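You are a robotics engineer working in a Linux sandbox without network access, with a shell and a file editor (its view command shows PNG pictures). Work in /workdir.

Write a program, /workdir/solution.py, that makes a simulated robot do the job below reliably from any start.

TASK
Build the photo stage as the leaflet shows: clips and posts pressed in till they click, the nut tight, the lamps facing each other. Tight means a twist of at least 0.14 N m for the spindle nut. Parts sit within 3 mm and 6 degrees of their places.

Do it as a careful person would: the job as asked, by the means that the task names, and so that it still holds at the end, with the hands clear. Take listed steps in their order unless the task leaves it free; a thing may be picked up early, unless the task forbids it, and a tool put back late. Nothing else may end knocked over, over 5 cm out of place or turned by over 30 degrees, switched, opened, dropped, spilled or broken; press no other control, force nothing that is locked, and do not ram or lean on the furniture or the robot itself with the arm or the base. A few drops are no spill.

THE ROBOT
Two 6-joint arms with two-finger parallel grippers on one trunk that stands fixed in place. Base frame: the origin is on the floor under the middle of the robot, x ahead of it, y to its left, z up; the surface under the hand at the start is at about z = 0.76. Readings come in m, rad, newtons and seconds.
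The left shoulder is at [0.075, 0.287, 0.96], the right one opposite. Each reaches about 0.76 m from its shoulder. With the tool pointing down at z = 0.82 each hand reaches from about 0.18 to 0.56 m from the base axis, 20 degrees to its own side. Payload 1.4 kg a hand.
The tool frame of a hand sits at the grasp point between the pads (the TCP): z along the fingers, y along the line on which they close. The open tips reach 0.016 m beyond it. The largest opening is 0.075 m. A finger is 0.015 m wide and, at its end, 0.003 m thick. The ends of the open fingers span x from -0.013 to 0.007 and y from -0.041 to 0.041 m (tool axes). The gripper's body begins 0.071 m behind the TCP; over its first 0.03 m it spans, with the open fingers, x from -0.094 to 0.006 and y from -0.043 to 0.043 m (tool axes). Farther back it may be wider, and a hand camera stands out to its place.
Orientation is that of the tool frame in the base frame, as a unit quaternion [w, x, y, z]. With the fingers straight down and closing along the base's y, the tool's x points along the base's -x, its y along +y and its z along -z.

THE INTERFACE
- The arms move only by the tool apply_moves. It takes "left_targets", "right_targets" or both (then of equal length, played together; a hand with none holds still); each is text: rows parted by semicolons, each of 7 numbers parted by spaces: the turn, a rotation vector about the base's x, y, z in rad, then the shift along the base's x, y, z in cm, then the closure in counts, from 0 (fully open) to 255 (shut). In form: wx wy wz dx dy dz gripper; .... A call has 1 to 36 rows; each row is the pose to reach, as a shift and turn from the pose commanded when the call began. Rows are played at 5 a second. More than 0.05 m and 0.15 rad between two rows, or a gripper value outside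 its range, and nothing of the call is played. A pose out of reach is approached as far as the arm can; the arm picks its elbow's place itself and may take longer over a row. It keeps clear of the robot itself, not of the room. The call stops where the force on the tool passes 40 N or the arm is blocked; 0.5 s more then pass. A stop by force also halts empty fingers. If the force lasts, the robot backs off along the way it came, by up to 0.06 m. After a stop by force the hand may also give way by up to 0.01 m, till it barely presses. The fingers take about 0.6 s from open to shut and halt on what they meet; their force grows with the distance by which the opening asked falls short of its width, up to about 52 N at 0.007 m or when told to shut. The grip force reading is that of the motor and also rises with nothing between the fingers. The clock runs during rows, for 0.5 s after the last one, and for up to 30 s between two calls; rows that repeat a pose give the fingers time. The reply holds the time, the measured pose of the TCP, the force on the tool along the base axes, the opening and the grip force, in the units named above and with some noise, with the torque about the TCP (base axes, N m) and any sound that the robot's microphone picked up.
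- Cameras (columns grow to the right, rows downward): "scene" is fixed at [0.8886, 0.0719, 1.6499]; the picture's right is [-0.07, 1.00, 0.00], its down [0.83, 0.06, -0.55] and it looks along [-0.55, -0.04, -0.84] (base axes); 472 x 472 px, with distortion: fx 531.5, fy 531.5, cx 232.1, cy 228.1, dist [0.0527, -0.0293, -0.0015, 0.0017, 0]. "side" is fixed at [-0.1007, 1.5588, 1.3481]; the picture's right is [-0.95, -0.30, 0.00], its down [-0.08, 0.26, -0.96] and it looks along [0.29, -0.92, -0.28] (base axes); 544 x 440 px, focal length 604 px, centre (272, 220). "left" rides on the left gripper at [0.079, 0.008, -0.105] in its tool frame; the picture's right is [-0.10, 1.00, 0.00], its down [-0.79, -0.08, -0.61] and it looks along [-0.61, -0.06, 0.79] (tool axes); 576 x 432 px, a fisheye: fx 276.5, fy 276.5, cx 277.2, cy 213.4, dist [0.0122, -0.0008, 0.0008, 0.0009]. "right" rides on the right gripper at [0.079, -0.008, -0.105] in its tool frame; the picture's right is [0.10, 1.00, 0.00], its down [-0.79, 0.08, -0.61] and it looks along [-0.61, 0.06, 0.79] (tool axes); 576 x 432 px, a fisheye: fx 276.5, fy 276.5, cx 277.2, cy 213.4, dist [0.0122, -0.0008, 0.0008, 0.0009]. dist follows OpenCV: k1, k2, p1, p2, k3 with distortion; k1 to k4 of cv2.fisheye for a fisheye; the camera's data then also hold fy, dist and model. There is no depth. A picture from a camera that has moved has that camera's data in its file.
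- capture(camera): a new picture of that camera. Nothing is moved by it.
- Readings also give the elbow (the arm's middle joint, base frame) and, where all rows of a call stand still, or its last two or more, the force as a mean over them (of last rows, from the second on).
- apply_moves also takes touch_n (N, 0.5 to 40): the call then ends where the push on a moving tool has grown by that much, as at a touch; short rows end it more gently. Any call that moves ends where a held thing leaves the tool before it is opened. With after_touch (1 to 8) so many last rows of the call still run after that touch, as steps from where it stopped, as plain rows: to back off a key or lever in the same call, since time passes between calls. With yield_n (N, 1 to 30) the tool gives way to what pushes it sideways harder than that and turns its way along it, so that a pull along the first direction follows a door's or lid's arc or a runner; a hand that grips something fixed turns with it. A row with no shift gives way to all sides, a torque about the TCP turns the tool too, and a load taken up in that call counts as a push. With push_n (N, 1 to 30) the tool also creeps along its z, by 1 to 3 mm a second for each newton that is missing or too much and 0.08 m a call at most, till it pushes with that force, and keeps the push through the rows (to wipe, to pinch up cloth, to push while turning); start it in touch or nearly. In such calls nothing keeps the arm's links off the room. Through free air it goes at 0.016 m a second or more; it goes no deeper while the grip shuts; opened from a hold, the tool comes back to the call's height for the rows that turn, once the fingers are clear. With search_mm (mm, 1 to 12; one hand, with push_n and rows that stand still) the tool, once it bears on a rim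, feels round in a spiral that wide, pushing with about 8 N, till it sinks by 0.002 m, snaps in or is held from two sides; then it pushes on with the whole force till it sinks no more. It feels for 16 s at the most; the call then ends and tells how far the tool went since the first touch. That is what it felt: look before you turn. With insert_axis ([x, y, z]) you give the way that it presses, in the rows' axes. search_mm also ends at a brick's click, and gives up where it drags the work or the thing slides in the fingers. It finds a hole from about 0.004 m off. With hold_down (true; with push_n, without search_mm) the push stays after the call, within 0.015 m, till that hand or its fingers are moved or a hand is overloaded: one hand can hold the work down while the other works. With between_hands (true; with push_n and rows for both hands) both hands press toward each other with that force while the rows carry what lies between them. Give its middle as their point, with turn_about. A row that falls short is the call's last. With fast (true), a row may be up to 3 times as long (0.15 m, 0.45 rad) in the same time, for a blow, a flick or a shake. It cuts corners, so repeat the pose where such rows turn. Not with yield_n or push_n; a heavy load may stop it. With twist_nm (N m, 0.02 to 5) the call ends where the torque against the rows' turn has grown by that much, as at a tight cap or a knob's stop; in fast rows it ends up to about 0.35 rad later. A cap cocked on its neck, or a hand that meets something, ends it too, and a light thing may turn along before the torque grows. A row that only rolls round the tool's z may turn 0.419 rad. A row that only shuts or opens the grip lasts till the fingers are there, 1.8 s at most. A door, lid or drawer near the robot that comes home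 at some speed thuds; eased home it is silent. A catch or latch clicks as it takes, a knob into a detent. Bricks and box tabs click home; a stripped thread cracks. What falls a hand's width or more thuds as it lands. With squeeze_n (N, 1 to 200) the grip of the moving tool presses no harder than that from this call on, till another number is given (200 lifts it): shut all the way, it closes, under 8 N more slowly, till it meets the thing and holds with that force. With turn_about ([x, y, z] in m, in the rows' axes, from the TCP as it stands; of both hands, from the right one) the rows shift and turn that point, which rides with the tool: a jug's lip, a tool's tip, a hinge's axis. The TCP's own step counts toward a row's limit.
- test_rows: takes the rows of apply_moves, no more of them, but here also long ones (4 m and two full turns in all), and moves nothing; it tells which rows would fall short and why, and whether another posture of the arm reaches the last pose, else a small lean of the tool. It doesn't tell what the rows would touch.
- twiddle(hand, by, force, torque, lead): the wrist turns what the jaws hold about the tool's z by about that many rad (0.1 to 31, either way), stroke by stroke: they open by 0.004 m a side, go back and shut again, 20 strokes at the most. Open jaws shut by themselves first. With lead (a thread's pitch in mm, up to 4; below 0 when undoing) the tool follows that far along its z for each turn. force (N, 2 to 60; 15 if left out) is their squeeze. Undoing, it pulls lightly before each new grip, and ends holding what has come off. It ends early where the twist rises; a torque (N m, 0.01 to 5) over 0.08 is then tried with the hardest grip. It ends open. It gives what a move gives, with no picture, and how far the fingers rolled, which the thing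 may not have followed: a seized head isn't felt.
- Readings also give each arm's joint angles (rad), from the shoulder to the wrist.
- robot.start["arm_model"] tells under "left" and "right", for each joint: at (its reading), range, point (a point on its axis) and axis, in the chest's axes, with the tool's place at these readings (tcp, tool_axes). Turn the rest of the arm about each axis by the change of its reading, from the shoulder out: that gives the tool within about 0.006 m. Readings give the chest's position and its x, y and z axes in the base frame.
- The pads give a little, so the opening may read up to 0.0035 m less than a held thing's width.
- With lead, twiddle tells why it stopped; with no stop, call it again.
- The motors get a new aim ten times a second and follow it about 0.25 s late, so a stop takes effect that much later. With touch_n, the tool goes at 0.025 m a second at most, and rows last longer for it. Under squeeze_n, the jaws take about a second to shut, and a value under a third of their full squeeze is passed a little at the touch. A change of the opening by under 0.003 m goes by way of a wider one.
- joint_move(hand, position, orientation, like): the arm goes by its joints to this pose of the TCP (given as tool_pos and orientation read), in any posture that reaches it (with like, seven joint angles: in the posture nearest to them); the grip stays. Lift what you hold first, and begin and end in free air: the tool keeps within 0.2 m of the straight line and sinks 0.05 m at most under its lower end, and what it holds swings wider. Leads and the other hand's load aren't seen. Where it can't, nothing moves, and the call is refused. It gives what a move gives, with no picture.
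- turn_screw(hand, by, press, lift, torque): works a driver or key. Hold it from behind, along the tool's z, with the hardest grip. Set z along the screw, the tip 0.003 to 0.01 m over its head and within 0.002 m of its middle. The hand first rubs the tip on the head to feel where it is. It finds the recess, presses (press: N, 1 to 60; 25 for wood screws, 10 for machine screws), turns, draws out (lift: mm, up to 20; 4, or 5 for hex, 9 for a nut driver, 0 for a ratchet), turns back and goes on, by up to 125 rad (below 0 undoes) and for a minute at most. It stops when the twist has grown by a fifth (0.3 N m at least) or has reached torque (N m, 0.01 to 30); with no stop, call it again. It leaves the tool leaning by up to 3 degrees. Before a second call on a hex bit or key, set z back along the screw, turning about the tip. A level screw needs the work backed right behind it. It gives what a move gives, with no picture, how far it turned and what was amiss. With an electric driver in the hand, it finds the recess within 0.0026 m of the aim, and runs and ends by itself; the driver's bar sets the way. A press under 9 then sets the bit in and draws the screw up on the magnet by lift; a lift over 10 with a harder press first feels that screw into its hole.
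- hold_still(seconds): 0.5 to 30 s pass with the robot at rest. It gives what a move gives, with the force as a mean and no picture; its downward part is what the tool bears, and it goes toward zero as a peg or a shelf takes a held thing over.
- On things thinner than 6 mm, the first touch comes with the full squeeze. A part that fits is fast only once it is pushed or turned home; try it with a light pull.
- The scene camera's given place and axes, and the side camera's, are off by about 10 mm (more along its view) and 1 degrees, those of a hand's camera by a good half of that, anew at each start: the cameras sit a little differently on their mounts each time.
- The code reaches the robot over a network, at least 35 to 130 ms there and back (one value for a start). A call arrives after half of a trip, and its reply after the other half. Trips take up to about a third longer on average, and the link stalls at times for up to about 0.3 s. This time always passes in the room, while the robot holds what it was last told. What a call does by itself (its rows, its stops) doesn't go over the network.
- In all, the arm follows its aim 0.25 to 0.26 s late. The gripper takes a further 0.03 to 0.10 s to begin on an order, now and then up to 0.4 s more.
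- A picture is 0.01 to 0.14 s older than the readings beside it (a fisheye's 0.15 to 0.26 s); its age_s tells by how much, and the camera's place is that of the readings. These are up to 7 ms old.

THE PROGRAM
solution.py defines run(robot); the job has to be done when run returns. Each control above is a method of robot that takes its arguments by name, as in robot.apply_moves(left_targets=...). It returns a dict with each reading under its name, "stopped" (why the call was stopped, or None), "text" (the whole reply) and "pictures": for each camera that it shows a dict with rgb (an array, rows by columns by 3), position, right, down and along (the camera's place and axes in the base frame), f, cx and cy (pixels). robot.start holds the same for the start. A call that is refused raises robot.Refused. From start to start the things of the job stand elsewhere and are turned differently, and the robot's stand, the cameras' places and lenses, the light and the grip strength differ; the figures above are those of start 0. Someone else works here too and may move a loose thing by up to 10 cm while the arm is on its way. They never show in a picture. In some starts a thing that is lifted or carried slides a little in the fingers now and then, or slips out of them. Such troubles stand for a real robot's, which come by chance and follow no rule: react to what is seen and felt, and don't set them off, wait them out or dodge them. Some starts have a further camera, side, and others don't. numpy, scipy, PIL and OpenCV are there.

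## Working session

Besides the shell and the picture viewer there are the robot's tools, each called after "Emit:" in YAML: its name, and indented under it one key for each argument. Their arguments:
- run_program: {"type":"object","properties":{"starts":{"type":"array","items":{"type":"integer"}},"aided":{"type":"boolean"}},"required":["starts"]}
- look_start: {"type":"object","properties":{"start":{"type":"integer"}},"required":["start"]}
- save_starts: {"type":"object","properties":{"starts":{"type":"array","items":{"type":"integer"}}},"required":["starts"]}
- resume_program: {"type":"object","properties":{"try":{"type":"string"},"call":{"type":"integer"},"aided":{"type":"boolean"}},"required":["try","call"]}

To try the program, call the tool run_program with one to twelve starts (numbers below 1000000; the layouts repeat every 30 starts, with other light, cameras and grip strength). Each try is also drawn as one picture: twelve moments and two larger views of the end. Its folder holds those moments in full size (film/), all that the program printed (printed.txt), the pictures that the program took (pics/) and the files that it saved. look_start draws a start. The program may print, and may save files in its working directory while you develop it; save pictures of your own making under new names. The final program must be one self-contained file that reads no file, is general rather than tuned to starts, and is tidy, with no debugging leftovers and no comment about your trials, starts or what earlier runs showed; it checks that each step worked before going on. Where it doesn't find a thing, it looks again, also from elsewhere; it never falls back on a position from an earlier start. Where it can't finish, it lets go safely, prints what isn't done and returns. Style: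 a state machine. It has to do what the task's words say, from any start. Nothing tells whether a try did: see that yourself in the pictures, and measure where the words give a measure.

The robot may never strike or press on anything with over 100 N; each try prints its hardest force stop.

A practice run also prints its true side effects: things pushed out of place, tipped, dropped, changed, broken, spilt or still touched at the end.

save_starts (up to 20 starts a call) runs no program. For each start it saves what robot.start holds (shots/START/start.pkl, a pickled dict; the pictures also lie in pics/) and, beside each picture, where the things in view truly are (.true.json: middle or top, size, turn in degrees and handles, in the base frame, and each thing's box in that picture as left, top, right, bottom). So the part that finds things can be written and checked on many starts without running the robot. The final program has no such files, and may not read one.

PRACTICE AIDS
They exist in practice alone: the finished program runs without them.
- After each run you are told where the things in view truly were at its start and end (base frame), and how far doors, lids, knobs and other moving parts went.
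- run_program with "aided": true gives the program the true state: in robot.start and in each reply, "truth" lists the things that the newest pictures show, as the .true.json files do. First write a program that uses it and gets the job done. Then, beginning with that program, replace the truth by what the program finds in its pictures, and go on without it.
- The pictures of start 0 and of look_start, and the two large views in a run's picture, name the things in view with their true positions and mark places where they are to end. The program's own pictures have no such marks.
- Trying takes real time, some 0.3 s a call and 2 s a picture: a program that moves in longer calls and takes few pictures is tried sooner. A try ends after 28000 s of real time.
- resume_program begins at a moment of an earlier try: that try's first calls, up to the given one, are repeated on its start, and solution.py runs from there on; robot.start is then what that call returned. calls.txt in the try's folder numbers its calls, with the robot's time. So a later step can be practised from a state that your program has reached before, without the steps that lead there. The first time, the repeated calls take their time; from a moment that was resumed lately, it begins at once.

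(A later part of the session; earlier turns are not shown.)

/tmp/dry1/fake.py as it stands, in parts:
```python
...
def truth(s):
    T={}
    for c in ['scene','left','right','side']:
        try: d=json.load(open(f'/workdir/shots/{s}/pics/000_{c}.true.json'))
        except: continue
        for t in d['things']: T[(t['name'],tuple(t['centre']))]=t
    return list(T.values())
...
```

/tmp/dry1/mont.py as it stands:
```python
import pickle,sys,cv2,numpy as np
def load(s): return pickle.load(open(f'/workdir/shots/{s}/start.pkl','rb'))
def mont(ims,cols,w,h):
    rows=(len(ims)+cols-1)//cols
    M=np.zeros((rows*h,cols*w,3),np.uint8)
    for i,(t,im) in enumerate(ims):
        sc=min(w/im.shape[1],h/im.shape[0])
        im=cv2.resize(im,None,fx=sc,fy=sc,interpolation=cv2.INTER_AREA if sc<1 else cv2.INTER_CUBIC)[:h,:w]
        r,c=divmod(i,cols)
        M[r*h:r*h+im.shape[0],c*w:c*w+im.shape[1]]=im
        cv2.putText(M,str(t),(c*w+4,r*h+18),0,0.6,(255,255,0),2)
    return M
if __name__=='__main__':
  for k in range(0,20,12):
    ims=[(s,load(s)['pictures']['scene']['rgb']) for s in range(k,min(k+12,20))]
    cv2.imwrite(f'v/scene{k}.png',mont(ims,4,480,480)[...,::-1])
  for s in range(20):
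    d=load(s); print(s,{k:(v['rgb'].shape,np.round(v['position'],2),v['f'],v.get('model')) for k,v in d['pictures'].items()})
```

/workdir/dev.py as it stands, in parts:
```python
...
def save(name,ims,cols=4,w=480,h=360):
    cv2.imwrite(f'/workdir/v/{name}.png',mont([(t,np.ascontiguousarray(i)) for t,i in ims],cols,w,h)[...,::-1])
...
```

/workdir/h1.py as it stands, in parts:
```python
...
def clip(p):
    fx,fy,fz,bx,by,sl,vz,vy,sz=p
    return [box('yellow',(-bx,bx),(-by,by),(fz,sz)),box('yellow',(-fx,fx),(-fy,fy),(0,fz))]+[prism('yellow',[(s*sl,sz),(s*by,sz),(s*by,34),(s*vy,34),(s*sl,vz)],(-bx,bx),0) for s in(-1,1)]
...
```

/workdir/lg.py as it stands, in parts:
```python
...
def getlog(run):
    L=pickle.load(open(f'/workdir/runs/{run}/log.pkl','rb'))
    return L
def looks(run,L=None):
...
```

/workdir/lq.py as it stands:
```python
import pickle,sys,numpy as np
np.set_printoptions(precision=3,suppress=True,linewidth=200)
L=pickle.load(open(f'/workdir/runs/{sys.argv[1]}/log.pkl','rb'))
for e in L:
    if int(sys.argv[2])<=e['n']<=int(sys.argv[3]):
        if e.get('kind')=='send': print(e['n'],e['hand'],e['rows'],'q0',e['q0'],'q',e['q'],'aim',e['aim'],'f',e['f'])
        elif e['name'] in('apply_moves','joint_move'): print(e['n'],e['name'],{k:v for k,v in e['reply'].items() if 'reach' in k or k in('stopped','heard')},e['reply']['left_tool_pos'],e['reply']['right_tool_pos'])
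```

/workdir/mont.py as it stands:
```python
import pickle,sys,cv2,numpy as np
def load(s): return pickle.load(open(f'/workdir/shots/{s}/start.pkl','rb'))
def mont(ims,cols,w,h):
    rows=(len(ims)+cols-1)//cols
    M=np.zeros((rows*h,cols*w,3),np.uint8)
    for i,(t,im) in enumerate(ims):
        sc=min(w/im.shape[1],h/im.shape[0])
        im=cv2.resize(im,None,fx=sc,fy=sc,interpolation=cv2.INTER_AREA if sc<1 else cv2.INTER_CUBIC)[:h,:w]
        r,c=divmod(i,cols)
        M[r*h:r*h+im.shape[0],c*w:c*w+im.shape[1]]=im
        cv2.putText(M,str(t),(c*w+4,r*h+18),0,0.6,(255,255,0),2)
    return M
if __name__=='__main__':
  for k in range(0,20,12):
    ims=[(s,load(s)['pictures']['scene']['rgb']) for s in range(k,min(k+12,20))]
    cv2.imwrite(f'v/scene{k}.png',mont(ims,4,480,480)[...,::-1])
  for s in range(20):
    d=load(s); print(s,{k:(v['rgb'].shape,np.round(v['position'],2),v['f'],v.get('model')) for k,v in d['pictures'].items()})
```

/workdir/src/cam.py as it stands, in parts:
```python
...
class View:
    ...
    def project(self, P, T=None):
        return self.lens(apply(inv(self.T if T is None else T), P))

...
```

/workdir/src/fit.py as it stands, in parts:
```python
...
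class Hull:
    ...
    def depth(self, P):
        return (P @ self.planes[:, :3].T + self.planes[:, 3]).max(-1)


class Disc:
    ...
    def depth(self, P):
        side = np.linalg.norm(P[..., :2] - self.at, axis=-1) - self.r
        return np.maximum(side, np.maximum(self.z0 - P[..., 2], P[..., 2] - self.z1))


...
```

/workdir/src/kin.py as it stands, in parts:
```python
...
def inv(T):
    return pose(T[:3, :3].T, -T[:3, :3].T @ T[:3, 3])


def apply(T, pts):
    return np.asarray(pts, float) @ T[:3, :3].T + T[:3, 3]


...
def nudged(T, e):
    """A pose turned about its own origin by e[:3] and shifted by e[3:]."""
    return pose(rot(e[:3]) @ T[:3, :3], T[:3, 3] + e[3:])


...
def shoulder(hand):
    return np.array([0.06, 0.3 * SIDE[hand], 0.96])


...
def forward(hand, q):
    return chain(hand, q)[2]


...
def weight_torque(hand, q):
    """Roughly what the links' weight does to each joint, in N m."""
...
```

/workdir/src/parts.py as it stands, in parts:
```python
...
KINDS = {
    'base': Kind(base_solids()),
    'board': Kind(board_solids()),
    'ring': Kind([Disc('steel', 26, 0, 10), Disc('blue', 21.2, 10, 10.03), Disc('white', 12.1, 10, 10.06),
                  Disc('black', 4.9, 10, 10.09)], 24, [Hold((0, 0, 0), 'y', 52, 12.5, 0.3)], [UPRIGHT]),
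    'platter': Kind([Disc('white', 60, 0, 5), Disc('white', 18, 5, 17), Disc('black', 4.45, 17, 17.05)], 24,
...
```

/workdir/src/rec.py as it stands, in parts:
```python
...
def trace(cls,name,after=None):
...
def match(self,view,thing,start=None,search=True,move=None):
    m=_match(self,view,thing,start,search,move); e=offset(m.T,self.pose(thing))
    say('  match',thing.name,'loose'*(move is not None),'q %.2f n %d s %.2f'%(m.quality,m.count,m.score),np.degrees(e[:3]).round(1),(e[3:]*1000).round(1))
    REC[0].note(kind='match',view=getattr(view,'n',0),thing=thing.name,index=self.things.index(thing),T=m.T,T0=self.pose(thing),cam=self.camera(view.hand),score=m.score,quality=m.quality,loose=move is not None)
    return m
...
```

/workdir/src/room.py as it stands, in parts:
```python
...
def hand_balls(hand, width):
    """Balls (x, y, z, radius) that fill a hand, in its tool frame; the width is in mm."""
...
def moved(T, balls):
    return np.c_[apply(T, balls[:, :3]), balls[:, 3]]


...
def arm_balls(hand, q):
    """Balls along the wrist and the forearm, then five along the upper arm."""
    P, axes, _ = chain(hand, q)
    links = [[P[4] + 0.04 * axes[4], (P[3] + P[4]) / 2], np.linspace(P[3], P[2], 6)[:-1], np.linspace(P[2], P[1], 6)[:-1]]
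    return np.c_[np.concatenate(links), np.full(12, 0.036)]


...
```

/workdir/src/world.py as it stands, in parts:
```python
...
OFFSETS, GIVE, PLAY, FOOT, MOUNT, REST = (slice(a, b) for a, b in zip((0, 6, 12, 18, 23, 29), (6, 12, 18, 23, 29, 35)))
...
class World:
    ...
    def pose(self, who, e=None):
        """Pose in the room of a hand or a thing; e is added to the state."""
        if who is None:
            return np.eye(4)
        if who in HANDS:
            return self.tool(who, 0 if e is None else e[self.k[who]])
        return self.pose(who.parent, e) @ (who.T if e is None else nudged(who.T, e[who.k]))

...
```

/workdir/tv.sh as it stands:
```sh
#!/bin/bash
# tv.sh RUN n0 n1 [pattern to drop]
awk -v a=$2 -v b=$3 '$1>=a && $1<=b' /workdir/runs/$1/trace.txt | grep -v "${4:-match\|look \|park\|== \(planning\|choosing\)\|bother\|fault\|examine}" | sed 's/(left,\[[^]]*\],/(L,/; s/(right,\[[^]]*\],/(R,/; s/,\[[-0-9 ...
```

View /workdir/runs/011_start24/film.png

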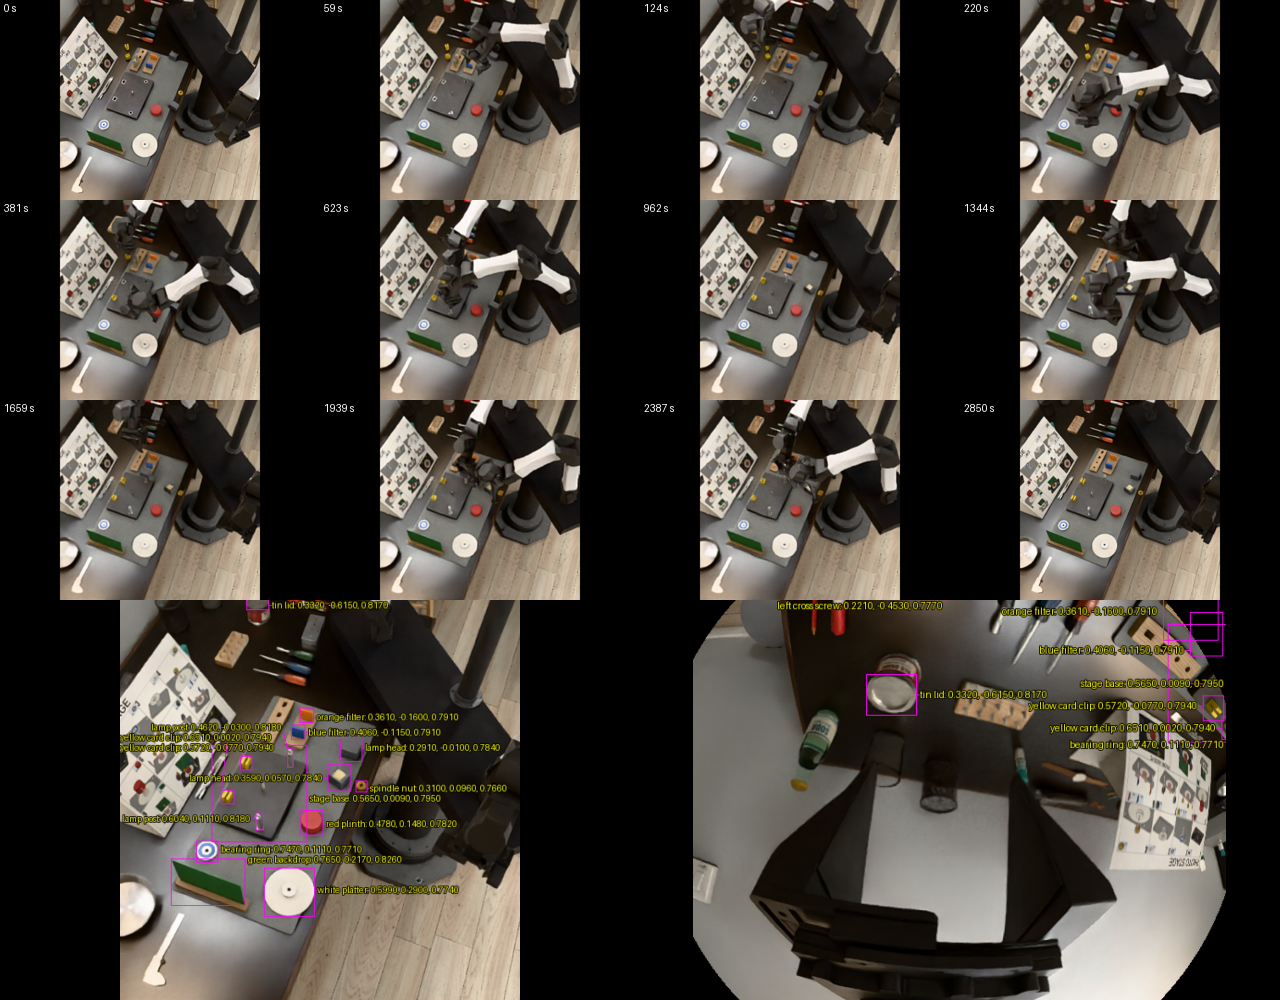

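```bash
cd /workdir; grep -n "found\|TROUBLE" runs/011_start24/trace.txt | cut -c1-130 | uniq -f3 | head -50; python - <<'E'
import fake
for t in fake.truth(24): print(t['name'],t['centre'],t['yaw'],t['tilt'],t['foot_top_z'])
E
```

```text
99:82 245   found backdrop 1.21 [0.7603 0.2287 0.8258] z [-0.0126 -0.0232  0.9997] x [ 0.7207 -0.6932 -0.007 ]
100:82 245   found post 0.62 [ 0.4791 -0.1443  0.8104] z [ 0.0007 -0.0017  1.    ] x [ 0.7192 -0.6948 -0.0017]
101:82 245   found post 0.61 [ 0.454  -0.1704  0.8105] z [ 0.0049 -0.0039  1.    ] x [ 0.7191 -0.6949 -0.0063]
102:82 245   found orange 1.09 [ 0.3615 -0.1554  0.7907] z [-0.0216 -0.0268  0.9994] x [0.6922 0.7209 0.0343]
103:82 245   found blue 1.33 [ 0.4061 -0.1092  0.7909] z [-0.0283 -0.0242  0.9993] x [0.6956 0.7175 0.0371]
104:82 245   found platter 0.73 [0.5917 0.2975 0.7746] z [ 0. -0.  1.] x [ 1.     -0.0088 -0.    ]
105:82 245   found plinth 1.33 [0.4741 0.1534 0.7825] z [ 0. -0.  1.] x [ 0.9995 -0.0305 -0.    ]
106:82 245   found ring 0.74 [0.7439 0.1216 0.7707] z [0. 0. 1.] x [ 0.9998  0.0219 -0.    ]
107:82 245   found clip 1.30 [ 0.4914 -0.2271  0.777 ] z [-0.  0.  1.] x [0.9994 0.0337 0.    ]
108:82 245   found clip 1.04 [ 0.4716 -0.2962  0.777 ] z [0. 0. 1.] x [ 0.1835  0.983  -0.    ]
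109:82 245   found nut 1.12 [0.3105 0.0999 0.766 ] z [0. 0. 1.] x [ 0.9996  0.0275 -0.    ]
110:82 245   found lamp 0.64 [ 0.2473 -0.1278  0.7845] z [-0.0055  0.0111  0.9999] x [-0.8164 -0.5774  0.0019]
111:82 245   found lamp 0.50 [0.3762 0.1631 0.7811] z [-0.8109 -0.585  -0.0117] x [ 0.0997 -0.1184 -0.988 ]
116:82 245 TROUBLE no way to bring the bearing ring to its place
337:228 725 TROUBLE the left hand did not get the lamp
386:271 865 TROUBLE the lamp is not where it was
399:284 914   found lamp 0.49 [0.3476 0.0077 0.7839] z [-0.  0.  1.] x [ 0.777   0.6296 -0.    ]
409:288 952 TROUBLE the lamp is not where it was
461:339 1172     found lamp 0.38 [ 0.5818 -0.2415  0.7785] z [-0.2955  0.0441  0.9543] x [ 0.7411 -0.6198  0.2581]
472:343 1212 TROUBLE the lamp is not where it was
504:374 1296     found lamp 0.45 [ 0.7936 -0.0023  0.7819] z [ 0.4508 -0.44    0.7766] x [ 0.2827 -0.7549 -0.5918]
509:374 1296 TROUBLE no way to bring the left lamp to its place
539:385 1356 TROUBLE the lamp has left the right hand
552:396 1386   found lamp 0.54 [ 0.2233 -0.1379  0.783 ] z [0.573  0.8195 0.    ] x [ 0.8195 -0.573  -0.    ]
821:734 2309 TROUBLE the right lamp does not go into its seat
stage base [0.56, 0.006, 0.795] -135.0 0 [0.766, 0.825]
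bearing ring [0.744, 0.109, 0.771] -159.0 0 [0.766, 0.776]
white platter [0.596, 0.288, 0.774] -133.0 0 [0.766, 0.783]
red plinth [0.475, 0.146, 0.782] 50.0 0 [0.766, 0.799]
green backdrop [0.764, 0.216, 0.826] -45.0 2 [0.766, 0.886]
lamp head [0.378, 0.157, 0.782] -145.0 9 [0.76, 0.804]
orange filter [0.358, -0.161, 0.791] -135.0 2 [0.766, 0.817]
lamp head [0.243, -0.131, 0.784] -146.0 0 [0.766, 0.802]
blue filter [0.403, -0.116, 0.791] -135.0 3 [0.766, 0.817]
spindle nut [0.31, 0.096, 0.766] 75.0 0 [0.76, 0.772]
yellow card clip [0.486, -0.235, 0.777] -179.0 0 [0.76, 0.794]
yellow card clip [0.465, -0.304, 0.777] 80.0 0 [0.76, 0.794]
lamp post [0.475, -0.153, 0.811] -135.0 0 [0.769, 0.854]
lamp post [0.45, -0.178, 0.811] -135.0 0 [0.769, 0.854]
left cross screw [0.221, -0.453, 0.777] -129.0 0 [0.772, 0.783]
right cross screw [0.206, -0.471, 0.777] -129.0 0 [0.772, 0.783]
```

```bash
cd /workdir; ./tv.sh 011_start24 205 290 'park\|match base\|bother' | cut -c1-200 | head -90
```

```text
206 662 [203] aim_at (right post,(0,0),0.001) -> 0.001108 | [ 1. -0.9 -0. ] mm [ 1.8 3.2 23. ]
209 665 look right pic 37
209 665 match post q 0.82 n 93 s 0.65 [-0.3 0.2 0. ] [-0.3 -0.2 -0.2]
209 665 match post loose q 0.83 n 94 s 0.65 [-0.4 0.2 -0. ] [-0.4 -0.1 -0.4]
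211 668 look left pic 38
211 668 match post q 0.75 n 41 s 0.55 [ 0.2 -0.2 0. ] [ 0.8 -0.6 3.2]
211 668 match post loose q 0.86 n 54 s 0.59 [-1.4 -1.6 -0. ] [ 6.9 -6.7 2.7]
211 668 [206] sight (right post,(right,left)) -> None | [ 0.9 -0.6 -0. ] mm [ 1.8 3.4 24. ]
214 677 [211] aim_at (right post,(0,0),0.0004) -> 0.0002971 | [ 0.6 -1. -0. ] mm [ 3. 3.1 25.3]
215 680 [214] dip (right,0.01734) -> True | [-0.5 0.3 0. ] mm [-1. 0.6 11.8] 
216 684 [215] push (R,2,0.003,1.5,12) -> True | [-0.3 0.2 0. ] mm [-0.2 2. 3.3] 
216 684 [215] enter (right post) -> True | [-0.3 0.2 0. ] mm [-0.2 2. 3.3]
217 687 HEARD snap
217 687 [216] push (R,2,0.005257,0,6) -> True | [-0.3 0.1 0. ] mm [ 0.4 1.9 -0.5] strain [0. 0.64 0.31 0. 0. 0. ]
217 687 [216] slide_home (right post) -> True | [-0.3 0.1 0. ] mm [ 0.4 1.9 -0.5]
217 687 [196] insert (right post) -> None | [-0.3 0.1 0. ] mm [ 0.4 1.9 -0.5]
220 693 == finishing right post 
220 693 == choosing right post 
220 693 == planning left lamp 
220 693 [220] plan ([0.5974 0.1191 0.8483],left lamp,None) -> Plan(Opt(left 0.52 w46 z[ 0.6526 0.3386 -0.6779] at [0.3908 0.1736 0.7813]), board, Opt(left 0.97 w46 z[-0.3
220 693 == taking left lamp 
224 713 look left pic 39
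224 713 [224] mistaken (view#224,lamp) -> False 
224 713 match lamp q 0.71 n 140 s 0.51 [1.2 0.1 0.7] [ 0.4 -0.5 1.4]
224 713 match lamp loose q 0.70 n 137 s 0.51 [2.3 0.5 0.5] [ 0.2 -0.4 1.8]
227 723 [225] reach (left) -> 0.01124 | [ 55.2 -72.5 -1.2] mm [-206.1 54. -66.3] strain [ 0.2 2.01 -1.1 -0.19 -0.22 0. ]
228 725 [220] grip (lamp,Opt(left 0.52 w46 z[ 0.6526 0.3386 -0.6779] at [0.3908 0.1736 0.7813])) RAISED Trouble('the left hand did not get the lamp')
228 725 TROUBLE the left hand did not get the lamp
228 725 == retreating left lamp 
232 735 == planning left lamp 
232 735 [232] plan ([0.5972 0.1192 0.8483],left lamp,None) -> Plan(Opt(left 0.77 w46 z[ 0.6474 0.3572 -0.6732] at [0.3911 0.1732 0.7819]), board, Opt(left 1.13 w46 z[-0.3
232 735 == taking left lamp 
235 744 look left pic 40
235 744 [235] mistaken (view#235,lamp) -> False 
235 744 match lamp q 0.81 n 162 s 0.57 [ 0.4 -0.9 -0.4] [0.8 0.3 1.1]
235 744 match lamp loose q 0.81 n 163 s 0.57 [ 0.4 -0.9 -0.4] [0.8 0.3 1.1]
238 754 [236] reach (left) -> 0.01007 | [ 55.4 -73.5 -1.3] mm [-205.3 54.3 -65.8] strain [ 0.34 2. -0.46 -0.14 -0.11 0. ]
239 756 [232] grip (lamp,Opt(left 0.77 w46 z[ 0.6474 0.3572 -0.6732] at [0.3911 0.1732 0.7819])) RAISED Trouble('the left hand did not get the lamp')
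239 756 TROUBLE the left hand did not get the lamp
239 756 == retreating left lamp 
242 763 == planning left lamp 
242 763 [242] plan ([0.5972 0.1192 0.8483],left lamp,None) -> Plan(Opt(left 1.07 w46 z[ 0.6914 0.3898 -0.6083] at [0.3919 0.1735 0.7825]), board, Opt(left 1.97 w46 z[-0.4
242 763 == taking left lamp 
246 784 look left pic 41
246 784 [246] mistaken (view#246,lamp) -> False 
246 784 match lamp q 0.85 n 232 s 0.55 [-0.1 -0.2 0.4] [0. 1.1 0.4]
246 784 match lamp loose q 0.85 n 231 s 0.55 [-0. -0.2 0.5] [0. 1.1 0.4]
248 791 [247] reach (left) -> 0.0008517 | [ 55.6 -73.5 -0.8] mm [-205.3 55.3 -65.5] strain [0. 0. 0.16 0. 0. 0. ]
250 796 [248] close_on (lamp,left,Grasp) -> True width 45.2 of 46.0
250 796 [242] grip (lamp,Opt(left 1.07 w46 z[ 0.6914 0.3898 -0.6083] at [0.3919 0.1735 0.7825])) -> True 
251 799 == planning left lamp 
251 799 [251] plan ([0.5972 0.1192 0.8483],left lamp,Grasp) -> Plan(Opt(left 0.00 w46 z[ 0.6858 0.4037 -0.6056] at [0.3903 0.1777 0.8245]), board, Opt(left 1.46 w46 z[ 0.
251 799 == setting_down left lamp 
256 824 look left pic 42
256 824 match lamp q 0.55 n 119 s 0.41 [0.8 0.2 0.3] [0.2 0.2 1.2]
256 824 match lamp loose q 0.54 n 123 s 0.41 [-0.4 -2.9 -0.5] [ 1.9 -0.6 1.9]
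260 834 [256] reach (L,0.003) -> 0.002268 | [ 0.5 -0.3 173.9] mm [-252.8 -109.2 -76.4] strain [ 0. 0. -0.11 0. 0. 0. ]
261 836 [260] touch_down (left) -> None | [ -0.4 0.5 173.8] mm [-251.3 -111.6 -82.5] strain [ 0. 0.11 -0.03 0. 0. 0. ]
264 843 [251] put_down (lamp) -> None 
264 843 == planning left lamp 
264 843 [264] plan ([0.5972 0.1192 0.8483],left lamp,None) -> Plan(Opt(left 0.32 w46 z[-0.4284 -0.3594 -0.829 ] at [0.346 0.0076 0.7659]), seat, Opt(left 0.72 w46 z[ 0.38
264 843 == taking left lamp 
268 857 look left pic 43
268 857 [268] mistaken (view#268,lamp) -> False 
268 857 match lamp q 0.53 n 128 s 0.36 [ 0.9 -0.4 1.5] [-8.5 4.3 0.3]
268 857 match lamp loose q 0.55 n 121 s 0.37 [ 1.2 -0.3 1.7] [-8.9 4.7 1.1]
268 857 [264] grip (lamp,Opt(left 0.32 w46 z[-0.4284 -0.3594 -0.829 ] at [0.346 0.0076 0.7659])) -> False 
268 857 == planning left lamp 
268 857 [268] plan ([0.5986 0.1185 0.8483],left lamp,None) -> Plan(Opt(left 0.83 w46 z[-0.5336 -0.469 -0.7038] at [0.3395 0.0109 0.7659]), seat, Opt(left 0.36 w46 z[ 0.49
268 857 == taking left lamp 
271 865 look left pic 44
271 865 [271] mistaken (view#271,lamp) -> False 
271 865 match lamp q 0.42 n 155 s 0.33 [ 1. -0.2 2.4] [ 2.2 1.5 -0.3]
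271 865 match lamp loose q 0.56 n 219 s 0.39 [ 1.2 0.9 -1.9] [ 6.7 -3.3 -1. ]
271 865 [268] grip (lamp,Opt(left 0.83 w46 z[-0.5336 -0.469 -0.7038] at [0.3395 0.0109 0.7659])) RAISED Lost('the lamp is not where it was')
271 865 TROUBLE the lamp is not where it was
271 865 == retreating left lamp 
272 871 == planning left lamp 
272 871 == seeking left lamp 
276 886 look right pic 45
281 907 look left pic 46
284 914 look left pic 47
284 914 found lamp 0.49 [0.3476 0.0077 0.7839] z [-0. 0. 1.] x [ 0.777 0.6296 -0. ]
284 914 [272] seek (lamp) -> None 
284 914 == planning left lamp 
284 914 [284] plan ([0.5986 0.1186 0.8483],left lamp,None) -> Plan(Opt(left 1.77 w46 z[-0.4345 -0.352 -0.829 ] at [0.3476 0.0077 0.7659]), seat, Opt(left 0.65 w46 z[ 0.38
284 914 == taking left lamp 
288 952 look left pic 48
288 952 [288] mistaken (view#288,lamp) -> False 
288 952 match lamp q 0.40 n 113 s 0.24 [-0.5 -0.1 0.2] [-5.3 4. -0.6]
```

```bash
cd /workdir; ./tv.sh 011_start24 374 470 'park\|match base\|bother\|loose' | cut -c1-220 | head -70; cat lg.py | head -30
```

```text
374 1296 look left pic 73
374 1296 [374] find_board ((view#358,view#361,view#365,view#368,view#371,view#374)) -> None 
374 1296 found lamp 0.45 [ 0.7936 -0.0023 0.7819] z [ 0.4508 -0.44 0.7766] x [ 0.2827 -0.7549 -0.5918]
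374 1296 [355] find_all ((),((lamp)),1,0.06) -> None 
374 1296 [344] seek (lamp) -> None 
374 1296 == planning left lamp 
374 1296 [374] plan ([0.5985 0.1188 0.8483],left lamp,None) RAISED Trouble('no way to bring the left lamp to its place')
374 1296 TROUBLE no way to bring the left lamp to its place
374 1296 == retreating left lamp 
374 1296 == planning left lamp 
374 1296 [374] plan ([0.5985 0.1188 0.8483],left lamp,None) RAISED Trouble('no way to bring the left lamp to its place')
374 1296 TROUBLE no way to bring the left lamp to its place
374 1296 == retreating left lamp 
374 1296 == planning left lamp 
374 1296 [374] plan ([0.5985 0.1188 0.8483],left lamp,None) RAISED Trouble('no way to bring the left lamp to its place')
374 1296 TROUBLE no way to bring the left lamp to its place
374 1296 == retreating left lamp 
374 1296 == planning left lamp 
374 1296 [374] plan ([0.5985 0.1188 0.8483],left lamp,None) RAISED Trouble('no way to bring the left lamp to its place')
374 1296 TROUBLE no way to bring the left lamp to its place
374 1296 == skipping left lamp 
374 1296 == choosing left lamp 
374 1296 == planning right lamp 
374 1296 [374] plan ([ 0.4594 -0.0249 0.8483],right lamp,None) -> Plan(Opt(right 1.11 w36 z[-0.2662 0.3734 -0.8886] at [ 0.2474 -0.128 0.7665]), seat, Opt(right 0.18 w36 
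374 1296 == taking right lamp 
377 1334 look right pic 74
377 1334 [377] mistaken (view#377,lamp) -> False 
377 1334 match lamp q 0.71 n 156 s 0.46 [ 0.5 -0.7 -0.3] [ 3. 2.1 -1.4]
379 1341 [378] reach (right) -> 0.0002733 | [ -1.3 0.3 169.1] mm [-209.6 -101.5 -82.4] 
381 1347 [379] close_on (lamp,right,Grasp) -> True width 35.3 of 36.0
381 1347 [374] grip (lamp,Opt(right 1.11 w36 z[-0.2662 0.3734 -0.8886] at [ 0.2474 -0.128 0.7665])) -> True 
382 1350 == planning right lamp 
382 1350 [382] plan ([ 0.459 -0.0251 0.8484],right lamp,Grasp) -> Plan(Opt(right 0.00 w36 z[-0.2568 0.3809 -0.8882] at [ 0.2472 -0.1272 0.8094]), seat, Opt(right 0.18 w36
382 1350 == seating right lamp 
383 1353 STOP stopped in row 9 (right hand): the held thing left the tool; the commanded pose is now the measured one []
385 1356 [382] insert (right lamp) RAISED Lost('the lamp has left the right hand')
385 1356 TROUBLE the lamp has left the right hand
385 1356 == retreating right lamp 
386 1358 == planning right lamp 
386 1358 == seeking right lamp 
390 1371 look right pic 75
393 1378 look right pic 76
396 1386 look right pic 77
396 1386 found lamp 0.54 [ 0.2233 -0.1379 0.783 ] z [0.573 0.8195 0. ] x [ 0.8195 -0.573 -0. ]
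396 1386 [386] seek (lamp) -> None 
396 1386 == planning right lamp 
396 1386 [396] plan ([ 0.4588 -0.0247 0.8484],right lamp,None) -> Plan(Opt(left 1.30 w36 z[-0.3981 -0.5693 -0.7193] at [ 0.213 -0.1526 0.783 ]), board, Opt(left 0.54 w36 
396 1386 == taking right lamp 
401 1421 look left pic 78
401 1421 [401] mistaken (view#401,lamp) -> False 
401 1421 match lamp q 0.74 n 187 s 0.58 [-0.2 -0.5 1.4] [ 1.4 -4.3 -1. ]
403 1429 [402] reach (left) -> 0.001549 | [-95.6 -10.3 -61.7] mm [-244.6 -131.2 -65.7] strain [0. 0. 0. 0. 0. 0.02]
405 1434 [403] close_on (lamp,left,Grasp) -> True width 35.4 of 36.0
405 1434 [396] grip (lamp,Opt(left 1.30 w36 z[-0.3981 -0.5693 -0.7193] at [ 0.213 -0.1526 0.783 ])) -> True 
406 1437 == planning right lamp 
406 1437 [406] plan ([ 0.4588 -0.0244 0.8484],right lamp,Grasp) -> Plan(Opt(left 0.00 w36 z[-0.3793 -0.5771 -0.7232] at [ 0.2147 -0.1535 0.822 ]), board, Opt(left 0.63 w3
406 1437 == setting_down right lamp 
410 1452 look left pic 79
410 1452 match lamp q 0.44 n 141 s 0.36 [2.2 1.8 0.2] [-0.7 1.9 0.7]
411 1457 [410] reach (L,0.003) -> 0.02359 | [ 0.6 1.1 75.3] mm [-163.8 19.4 -51.6] strain [ 0. 2.26 0. -0.58 0.06 -0.03]
413 1463 [411] touch_down (left) -> None | [ 0.8 1.1 75.1] mm [-164.9 19.1 -52.3] strain [ 0. 4.18 0.91 -0.82 0.11 -0.03]
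416 1470 [406] put_down (lamp) -> None 
416 1470 == planning right lamp 
416 1470 [416] plan ([ 0.4588 -0.0244 0.8484],right lamp,None) -> Plan(Opt(right 0.57 w46 z[-0.121 0.2095 -0.9703] at [ 0.2939 -0.0054 0.766 ]), seat, Opt(right 0.03 w46 
416 1470 == taking right lamp 
421 1490 look right pic 80
421 1490 [421] mistaken (view#421,lamp) -> False 
421 1490 match lamp q 0.68 n 150 s 0.54 [0.7 0.5 1.6] [1. 4.9 0.9]
423 1498 [422] reach (right) -> 0.000714 | [ 0.8 0. 75.9] mm [-164. 23.4 -82.1] 
425 1503 [423] close_on (lamp,right,Grasp) -> True width 45.5 of 46.0
from dev import *
def getlog(run):
    L=pickle.load(open(f'/workdir/runs/{run}/log.pkl','rb'))
    return L
def looks(run,L=None):
    L=L or getlog(run);out=[]
    caps={e['n']:e for e in L if e['name']=='capture'}
    files=sorted(f for f in glob.glob(f'/workdir/runs/{run}/pics/*.png') if not os.path.basename(f).startswith('000'))
    files.sort(key=lambda f:int(os.path.basename(f).split('_')[0]))
    for e,f in zip([e for e in L if e.get('kind')=='look'],files):
        p=dict(caps[e['n']]['reply']['pictures'][e['hand']]);p['rgb']=cv2.imread(f)[...,::-1].copy();e['view']=View(p);e['view'].hand=e['hand'];e['file']=f;e['truth']=caps[e['n']]['reply'].get('truth');out.append(e)
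    return out
```

```bash
cd /workdir; cat dev.py | head -50; cat > cr.py <<'E'
"""python cr.py run thing n n n ... : crops round a thing (as estimated)"""
from lg import *
def crop(lk,P,half=.05,out=300):
    v=lk['view']; c=v.project(P,lk['cam']); s=int(min(400,2*half*v.f[0]/np.linalg.norm(P-lk['cam'][:3,3])))
    lo=np.clip(c-s/2,0,[v.w-s,v.h-s]).astype(int)
    return cv2.resize((((v.rgb[lo[1]:lo[1]+s,lo[0]:lo[0]+s]/255.)**.7)*255).astype(np.uint8),(out,out),interpolation=cv2.INTER_CUBIC)
if __name__=='__main__':
    run,name=sys.argv[1:3]; L=getlog(run); V={e['n']:e for e in looks(run,L)}; ims=[]
    for n in map(int,sys.argv[3:]):
        m=[e for e in L if e.get('kind')=='match' and e['thing']==name and e['view']==n]
        P=apply(m[0]['T0'],KINDS[name].middle)
        ims.append((str(n),crop(V[n],P)))
    save('cr',ims,4,300,300)
E
python cr.py 011_start24 lamp 224 246 256 268 271 288 377 401 410 421; ls v | tail -3
```

```text
import pickle,sys,os,json,glob
for f in os.environ.get('PARTS','kin cam fit parts arm world find ground room plan seats body survey search skills fitter job').split():
    exec(open(f'/workdir/src/{f}.py').read())
from scipy.optimize import least_squares
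from mont import mont,load
np.set_printoptions(precision=4,suppress=True,linewidth=170)
def draw(view,line,T,sc=3,box=None,gam=0.7,pad=25):
    uv,n=line.at(T); d,s=find_edges(line,T,2)
    if box is None:
        lo=np.maximum(uv.min(0)-pad,0).astype(int); hi=np.minimum(uv.max(0)+pad,[view.w,view.h]).astype(int)
    else: lo=np.array(box[:2]);hi=lo+box[2:]
    im=(((view.rgb[lo[1]:hi[1],lo[0]:hi[0]]/255.)**gam)*255).astype(np.uint8)
    im=cv2.resize(im,None,fx=sc,fy=sc,interpolation=cv2.INTER_CUBIC)
    for p,dd,ss in zip(uv,d,s):
        c=(0,255,0) if ss>0.02 and abs(dd)<1 else (255,0,255)
        q=((p-lo+.5)*sc-.5)
        cv2.circle(im,tuple((q*16).astype(int)),16,c,-1,cv2.LINE_AA,4)
    return im
def save(name,ims,cols=4,w=480,h=360):
    cv2.imwrite(f'/workdir/v/{name}.png',mont([(t,np.ascontiguousarray(i)) for t,i in ims],cols,w,h)[...,::-1])
def paramfit(make,p,obs,sig,cov=None,iters=4,verbose=True):
    """obs: list of [view,cam,T,others]; poses refined in place"""
    p=np.array(p,float);p0=p.copy();sig=np.array(sig,float)*np.ones(len(p));cov=spread(1,1,2,2) if cov is None else cov
    for it in range(iters):
        H=np.diag(1/sig**2);g=(p0-p)/sig**2;S=make(p);Q=[]
        Sp=[make(p+np.eye(len(p))[a]*1e-3) for a in range(len(p))]
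        for o in obs:
            v,cam,T,others=o[:4]
            m=fit(v,cam,S,o[4] if len(o)>4 else T,cov,others,start=T,search=False)
            if m.line is None: continue
            o[2]=T=m.T;L=m.line;Q.append(m.quality)
            L=Outline(v,cam,S,T,others,limit=1500)
            eye=apply(inv(T),cam[:3,3]);step=2.5*max(np.linalg.norm(eye-S[0].middle),.06)/v.f[0]
            allP=lambda S:np.concatenate([l[0] for s in S for l in s.lines(eye,step)])
            A=allP(S);idx=np.array([np.abs(A-q).sum(1).argmin() for q in L.P])
            uv,n=L.at(T);d,s=find_edges(L,T,3 if it<2 else 2)
            Jp=[]
            for a in range(len(p)):
                B=allP(Sp[a])
                Jp.append(((v.project(apply(T,B[idx]),cam)-uv)*n).sum(1)/1e-3 if len(B)==len(A) else np.zeros(len(idx)))
            Jp=np.array(Jp).T;Jx=np.einsum('ni,nia->na',n,L.slopes(T))
            w=L.weight*np.minimum(s/.08,1)/(1+(d/(1.5 if it<2 else .7))**2)**2/.35**2
            Hxx=(Jx*w[:,None]).T@Jx+np.linalg.inv(cov);Hpx=(Jp*w[:,None]).T@Jx;K=Hpx@np.linalg.inv(Hxx)
            H+=(Jp*w[:,None]).T@Jp-K@Hpx.T;g+=Jp.T@(w*d)-K@(Jx.T@(w*d))
        p+=np.linalg.solve(H,g)
    if verbose: print('p',p.round(2),'\nsd',np.sqrt(np.diag(np.linalg.inv(H))).round(2),'q',np.round(Q,2))
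    return p
def nominal(h):
    s=SIDE[h]; u,_,vt=np.linalg.svd(np.array([[-.0975*s,.9952,0],[-.7868,-.0770*s,-.6123],[-.6093,-.0597*s,.7907]]).T)
    return pose(u@vt,[0.079,0.0077*s,-0.1046])
p1b.txt
scene0.png
scene12.png
```

View /workdir/v/cr.png

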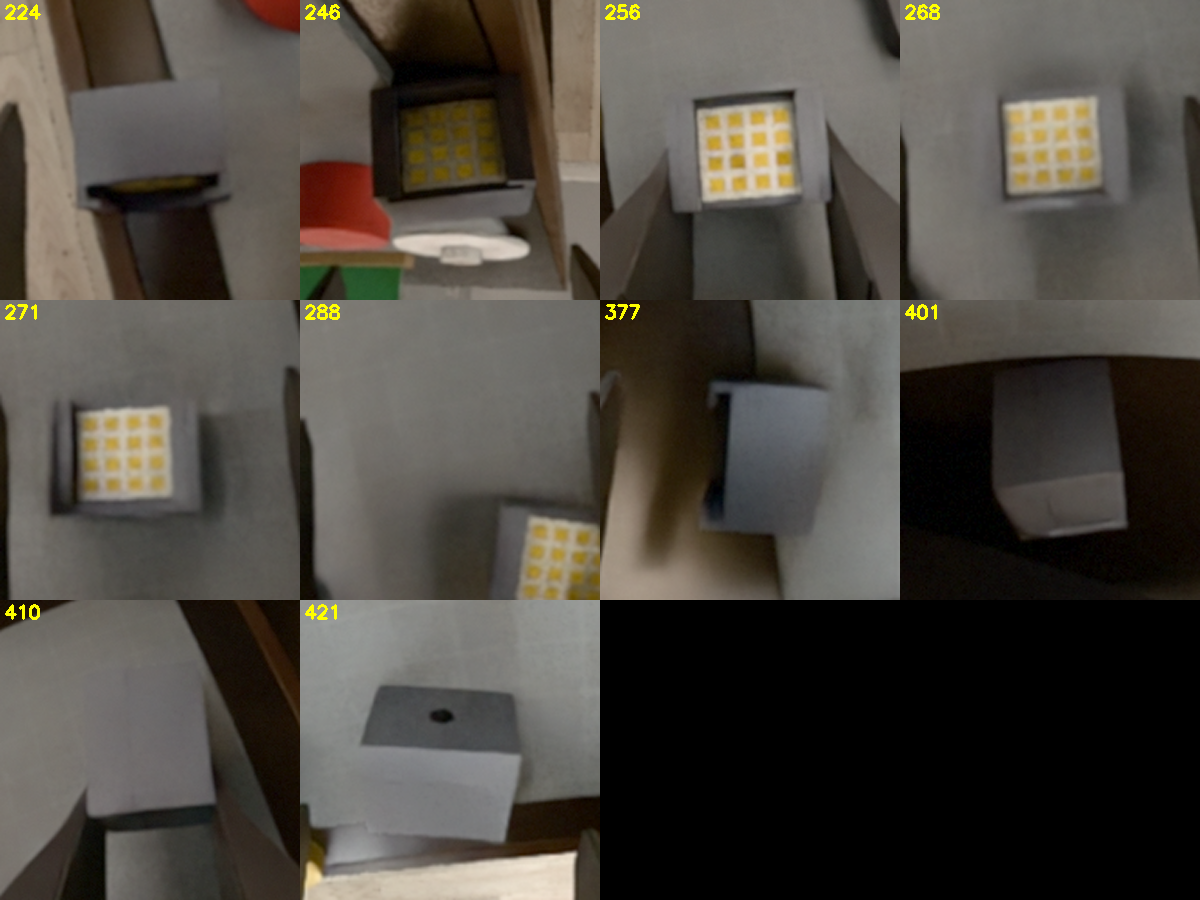

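```bash
cd /workdir; python lq.py 011_start24 224 227 | grep q0| cut -c1-230; cat > /tmp/a.py <<'E'
from lg import *
L=getlog('011_start24'); lk=[e for e in L if e.get('kind')=='look' and e['n']==224][0]
s=[e for e in L if e.get('kind')=='send' and e['n']==227][0]
x=lk['errors']['left']; h='left'
foot=nudged(pose(None,shoulder(h)),np.r_[x[FOOT][:2],0,x[FOOT][2:]])@pose(None,-shoulder(h))
T=foot@forward(h,s['q']+x[OFFSETS]+x[GIVE]*weight_torque(h,s['q'])); print(T)
B=moved(T,hand_balls(h,60)); low=B[:,2]-B[:,3]
for i in np.argsort(low)[:6]: print(hand_balls(h,60)[i]*1000,B[i],low[i])
print(apply(T,[(-.094,y,z) for y in(-.043,.043) for z in(-.071,-.101)]))
for t in lk['things']:
    if t[1]:
        d=min((so.depth(apply(inv(t[4]),B[:,:3]))-B[:,3]).min() for so in KINDS[t[0]].solids if so.thick)
        if d<.03: print(t[0],d)
print(arm_balls(h,s['q'])[:3])
E
PYTHONPATH=. python /tmp/a.py
```

```text
225 left 2 q0 [-0.938  0.417  2.383  0.094  0.81  -1.621] q [-0.939  0.421  2.382  0.094  0.818 -1.621] aim [-0.946  0.437  2.366  0.11   0.835 -1.632] f [0.3, 1.5, 1.2]
226 left 8 q0 [-0.939  0.421  2.382  0.094  0.818 -1.621] q [-0.949  0.586  2.375 -0.026  0.845 -1.592] aim [-0.951  0.633  2.348 -0.071  0.845 -1.58 ] f [-6.1, 5.2, 11.7]
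227 left 4 q0 [-0.949  0.586  2.375 -0.026  0.845 -1.592] q [-0.944  0.586  2.377 -0.031  0.845 -1.599] aim [-0.932  0.635  2.347 -0.074  0.799 -1.612] f [-7.7, 4.8, 13.3]Traceback (most recent call last):
  File "/tmp/a.py", line 1, in <module>
    from lg import *
  File "/workdir/lg.py", line 1, in <module>
    from dev import *
  File "/workdir/dev.py", line 3, in <module>
    exec(open(f'/workdir/src/{f}.py').read())
    ~~~~^^^^^^^^^^^^^^^^^^^^^^^^^^^^^^^^^^^^^
  File "<string>", line 7, in <module>
ModuleNotFoundError: No module named 'cv2'
```

```bash
cd /workdir; cat > py <<'E'
#!/bin/bash
cd /workdir; OMP_NUM_THREADS=1 PYTHONPATH=/workdir:$PYTHONPATH python "$@"
E
chmod +x py; ./py /tmp/a.py
```

```text
[[ 0.4788  0.5828  0.6566  0.3675]
 [ 0.4648 -0.8027  0.3736  0.1629]
 [ 0.7448  0.1263 -0.6552  0.7965]
 [ 0.      0.      0.      1.    ]]
[-85. -37. -80.  11.] [0.2528 0.1232 0.781  0.011 ] 0.7699813770791175
[-85.  -22.2 -80.   11. ] [0.2614 0.1113 0.7829 0.011 ] 0.7718512883780954
[-85.   -7.4 -80.   11. ] [0.27   0.0994 0.7847 0.011 ] 0.7737211996770732
[-73.26   -54.6923 -60.       0.    ] [0.2612 0.1503 0.7744 0.    ] 0.7743854523703422
[-62.64   -51.9231 -48.       0.    ] [0.2758 0.1575 0.7748 0.    ] 0.7747823668432121
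[-52.905  -48.0833 -37.       0.    ] [0.2899 0.1631 0.7753 0.    ] 0.7753106160566886
[[0.2509 0.1272 0.7676]
 [0.2312 0.116  0.7873]
 [0.301  0.0581 0.7785]
 [0.2813 0.0469 0.7981]]
board 0.011463565409020837
nut 0.0094447325873574
lamp 0.0040712590247306765
[[0.2495 0.0382 0.8855 0.036 ]
 [0.2221 0.0761 0.9133 0.036 ]
 [0.2175 0.0824 0.9495 0.036 ]]
```

```bash
cd /workdir; cat tm.py; for r in 011_start1 011_start25; do grep "== " runs/$r/trace.txt | awk '{print $1,$2,$4,$5,$6,$(NF-2),$NF}' | awk 'NR%9==1' | head -14; done; for r in 004_start0 005_start0 010_start7 009_start7 008_start7 006_start7; do echo $r $(tail -1 runs/$r/calls.txt) $(grep -c capture runs/$r/calls.txt) $(stat -c %Y runs/$r/solution.py runs/$r/calls.txt runs/$r/pics/* | sort -n | sed -n '1p;$p' | tr '\n' ' ' | awk '{print $2-$1}'); tail -1 runs/$r/printed.txt | cut -c1-100; done
```

```text
import pickle,sys,numpy as np
L=pickle.load(open(f'/workdir/runs/{sys.argv[1]}/log.pkl','rb')); t=0
for e in L:
    if e['name']=='note': continue
    t1=e['reply'].get('time',t)
    if int(sys.argv[2])<=e['n']<=int(sys.argv[3]):
        if e['name']=='apply_moves':
            h=[k for k in e['kw'] if 'targets' in k][0]; R=np.array([r.split() for r in e['kw'][h].split(';')],float)
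            d=np.diff(np.vstack([np.zeros(6),R[:,:6]]),axis=0)
            print(e['n'],h[:5],len(R),'rows dt %.2f extra %.2f'%(t1-t,t1-t-.2*len(R)-.5),'grip',int(R[-1,6]),'w %.1f'%(1000*e['reply'][h[:-8]+'_width']),'maxstep %.3f %.2f'%(np.linalg.norm(d[:,:3],axis=1).max(),np.linalg.norm(d[:,3:],axis=1).max()),{k:v for k,v in e['kw'].items() if k!=h})
        else: print(e['n'],e['name'],'%.2f'%(t1-t))
    t=t1
0 0 starting None wall 0 1
120 417 finishing bearing ring 1811 159
166 549 planning spindle nut 2110 166
430 1274 planning plinth wall 4025 184
475 1414 planning left clip 4345 201
518 1547 seating right clip 4614 210
611 1821 planning right post 5208 238
648 1939 seating left lamp 5416 253
719 2139 finishing right lamp 5796 268
764 2265 planning blue filter 6047 276
819 2420 giving_up backdrop wall 6327 283
0 0 starting None wall 0 1
87 229 retreating bearing ring 1504 170
88 235 planning bearing ring 1528 182
109 322 planning left clip 1699 193
185 543 choosing right clip 2131 205
236 724 planning right post 2473 236
306 932 finishing left lamp 2928 253
352 1072 finishing right lamp 3190 264
395 1196 planning blue filter 3447 270
449 1350 planning backdrop wall 3774 277
004_start0 21 19.5 s capture 10 1797878156
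taken ['stopped', 'text', 'taken', 'truth', 'pictures']
005_start0 94 122.3 s apply_moves 44 1797878554
right 14 move [-1.12 -0.41  0.11  0.93 -0.23 -0.33] lag [ -8. -20.   8.  26. -16.  -8.] None [] 4.11
010_start7 366 748.9 s capture 32 1797892995
calls 196 wall 1005
009_start7 180 329.9 s capture 33 1797889152
calls 180 wall 963
008_start7 319 321.7 s apply_moves 0 1797885878
calls 319 wall 361
006_start7 29 30.6 s capture 5 1797879553
wall 84.93896055221558
```

```bash
cd /workdir; cat > /tmp/a.py <<'E'
import pickle,numpy as np,collections,re
for s in (1,22):
    L=pickle.load(open(f'runs/011_start{s}/log.pkl','rb')); t=0; C=collections.defaultdict(lambda:np.zeros(4))
    st={}; 
    cur='start'
    marks=[(int(l.split()[0]),l.split()[3]) for l in open(f'runs/011_start{s}/trace.txt') if re.match(r'\d+ \d+ == ',l)]
    for e in L:
        if e['name']=='note': continue
        t1=e['reply'].get('time',t); cur=[m for n,m in marks if n<e['n']][-1]
        rows=0
        if e['name']=='apply_moves':
            h=[k for k in e['kw'] if 'targets' in k][0]; rows=e['kw'][h].count(';')+1
        C[cur]+=[1,rows*.2,t1-t,e['name']=='capture']; t=t1
    for k,v in C.items(): print(s,k,'calls %d rows %.0f s total %.0f s pics %d'%tuple(v))
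E
./py /tmp/a.py; python tm.py 011_start1 639 677
```

```text
1 starting calls 8 rows 6 s total 11 s pics 2
1 calibrating calls 47 rows 83 s total 117 s pics 14
1 surveying calls 20 rows 27 s total 133 s pics 6
1 taking calls 139 rows 209 s total 549 s pics 14
1 seating calls 367 rows 401 s total 996 s pics 36
1 verifying calls 14 rows 1 s total 12 s pics 7
1 tightening calls 215 rows 233 s total 568 s pics 5
1 setting_down calls 9 rows 10 s total 34 s pics 1
1 giving_up calls 6 rows 5 s total 14 s pics 0
1 leaving calls 2 rows 9 s total 12 s pics 0
22 starting calls 8 rows 6 s total 11 s pics 2
22 calibrating calls 45 rows 85 s total 117 s pics 14
22 surveying calls 19 rows 22 s total 62 s pics 6
22 taking calls 124 rows 166 s total 462 s pics 13
22 seating calls 409 rows 413 s total 1104 s pics 37
22 verifying calls 13 rows 1 s total 12 s pics 6
22 tightening calls 222 rows 241 s total 596 s pics 5
22 setting_down calls 7 rows 12 s total 30 s pics 0
22 seeking calls 11 rows 20 s total 37 s pics 3
22 giving_up calls 1 rows 0 s total 3 s pics 0
22 leaving calls 2 rows 11 s total 14 s pics 0
639 right 8 rows dt 3.10 extra 1.00 grip 160 w 27.8 maxstep 0.050 2.83 {}
640 right 30 rows dt 13.00 extra 6.50 grip 160 w 27.8 maxstep 0.037 3.60 {}
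641 left_ 23 rows dt 6.20 extra 1.10 grip 0 w 74.9 maxstep 0.109 2.01 {}
642 left_ 1 rows dt 1.70 extra 1.00 grip 0 w 74.9 maxstep 0.000 0.00 {}
643 capture 0.00
644 left_ 2 rows dt 6.90 extra 6.00 grip 51 w 59.8 maxstep 0.000 0.00 {}
645 left_ 8 rows dt 3.10 extra 1.00 grip 51 w 59.8 maxstep 0.043 1.19 {}
646 left_ 6 rows dt 3.00 extra 1.30 grip 255 w 45.7 maxstep 0.000 0.00 {'squeeze_n': 40}
647 left_ 1 rows dt 2.20 extra 1.50 grip 255 w 45.7 maxstep 0.000 0.00 {}
648 left_ 8 rows dt 3.10 extra 1.00 grip 255 w 45.7 maxstep 0.067 3.70 {}
649 left_ 36 rows dt 9.20 extra 1.50 grip 255 w 45.7 maxstep 0.120 2.78 {}
650 left_ 3 rows dt 2.10 extra 1.00 grip 255 w 45.7 maxstep 0.001 2.16 {}
651 left_ 2 rows dt 1.80 extra 0.90 grip 255 w 45.7 maxstep 0.019 0.61 {}
652 left_ 1 rows dt 1.60 extra 0.90 grip 255 w 45.7 maxstep 0.000 0.00 {}
653 capture 0.00
654 left_ 3 rows dt 5.40 extra 4.30 grip 255 w 45.7 maxstep 0.019 1.47 {}
655 right 36 rows dt 10.30 extra 2.60 grip 0 w 75.1 maxstep 0.061 3.47 {}
656 right 11 rows dt 3.60 extra 0.90 grip 0 w 75.1 maxstep 0.008 3.05 {}
657 left_ 2 rows dt 1.90 extra 1.00 grip 255 w 45.7 maxstep 0.007 0.54 {}
658 left_ 7 rows dt 2.70 extra 0.80 grip 255 w 45.7 maxstep 0.061 0.82 {}
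659 left_ 1 rows dt 1.70 extra 1.00 grip 255 w 45.7 maxstep 0.007 0.05 {}
660 left_ 1 rows dt 1.60 extra 0.90 grip 255 w 45.7 maxstep 0.000 0.00 {}
661 capture 0.00
662 right 1 rows dt 4.30 extra 3.60 grip 0 w 75.1 maxstep 0.000 0.00 {}
663 capture 0.00
664 left_ 2 rows dt 3.90 extra 3.00 grip 255 w 45.7 maxstep 0.001 0.02 {}
665 left_ 7 rows dt 2.90 extra 1.00 grip 255 w 45.7 maxstep 0.038 0.92 {}
666 left_ 1 rows dt 1.60 extra 0.90 grip 255 w 45.7 maxstep 0.006 0.13 {}
667 left_ 7 rows dt 2.90 extra 1.00 grip 255 w 45.7 maxstep 0.050 0.83 {}
668 left_ 1 rows dt 1.60 extra 0.90 grip 255 w 45.7 maxstep 0.006 0.08 {}
669 left_ 11 rows dt 3.60 extra 0.90 grip 255 w 45.7 maxstep 0.029 1.10 {}
670 left_ 12 rows dt 3.90 extra 1.00 grip 255 w 45.7 maxstep 0.031 0.76 {}
671 left_ 6 rows dt 2.60 extra 0.90 grip 255 w 45.7 maxstep 0.001 0.27 {}
672 left_ 6 rows dt 2.60 extra 0.90 grip 255 w 45.7 maxstep 0.001 0.04 {}
673 left_ 2 rows dt 1.90 extra 1.00 grip 255 w 45.7 maxstep 0.019 1.09 {}
674 left_ 2 rows dt 1.90 extra 1.00 grip 51 w 60.4 maxstep 0.000 0.00 {}
675 left_ 8 rows dt 3.10 extra 1.00 grip 51 w 60.4 maxstep 0.039 1.91 {}
676 left_ 1 rows dt 1.60 extra 0.90 grip 51 w 60.4 maxstep 0.000 0.00 {}
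677 capture 0.00
```

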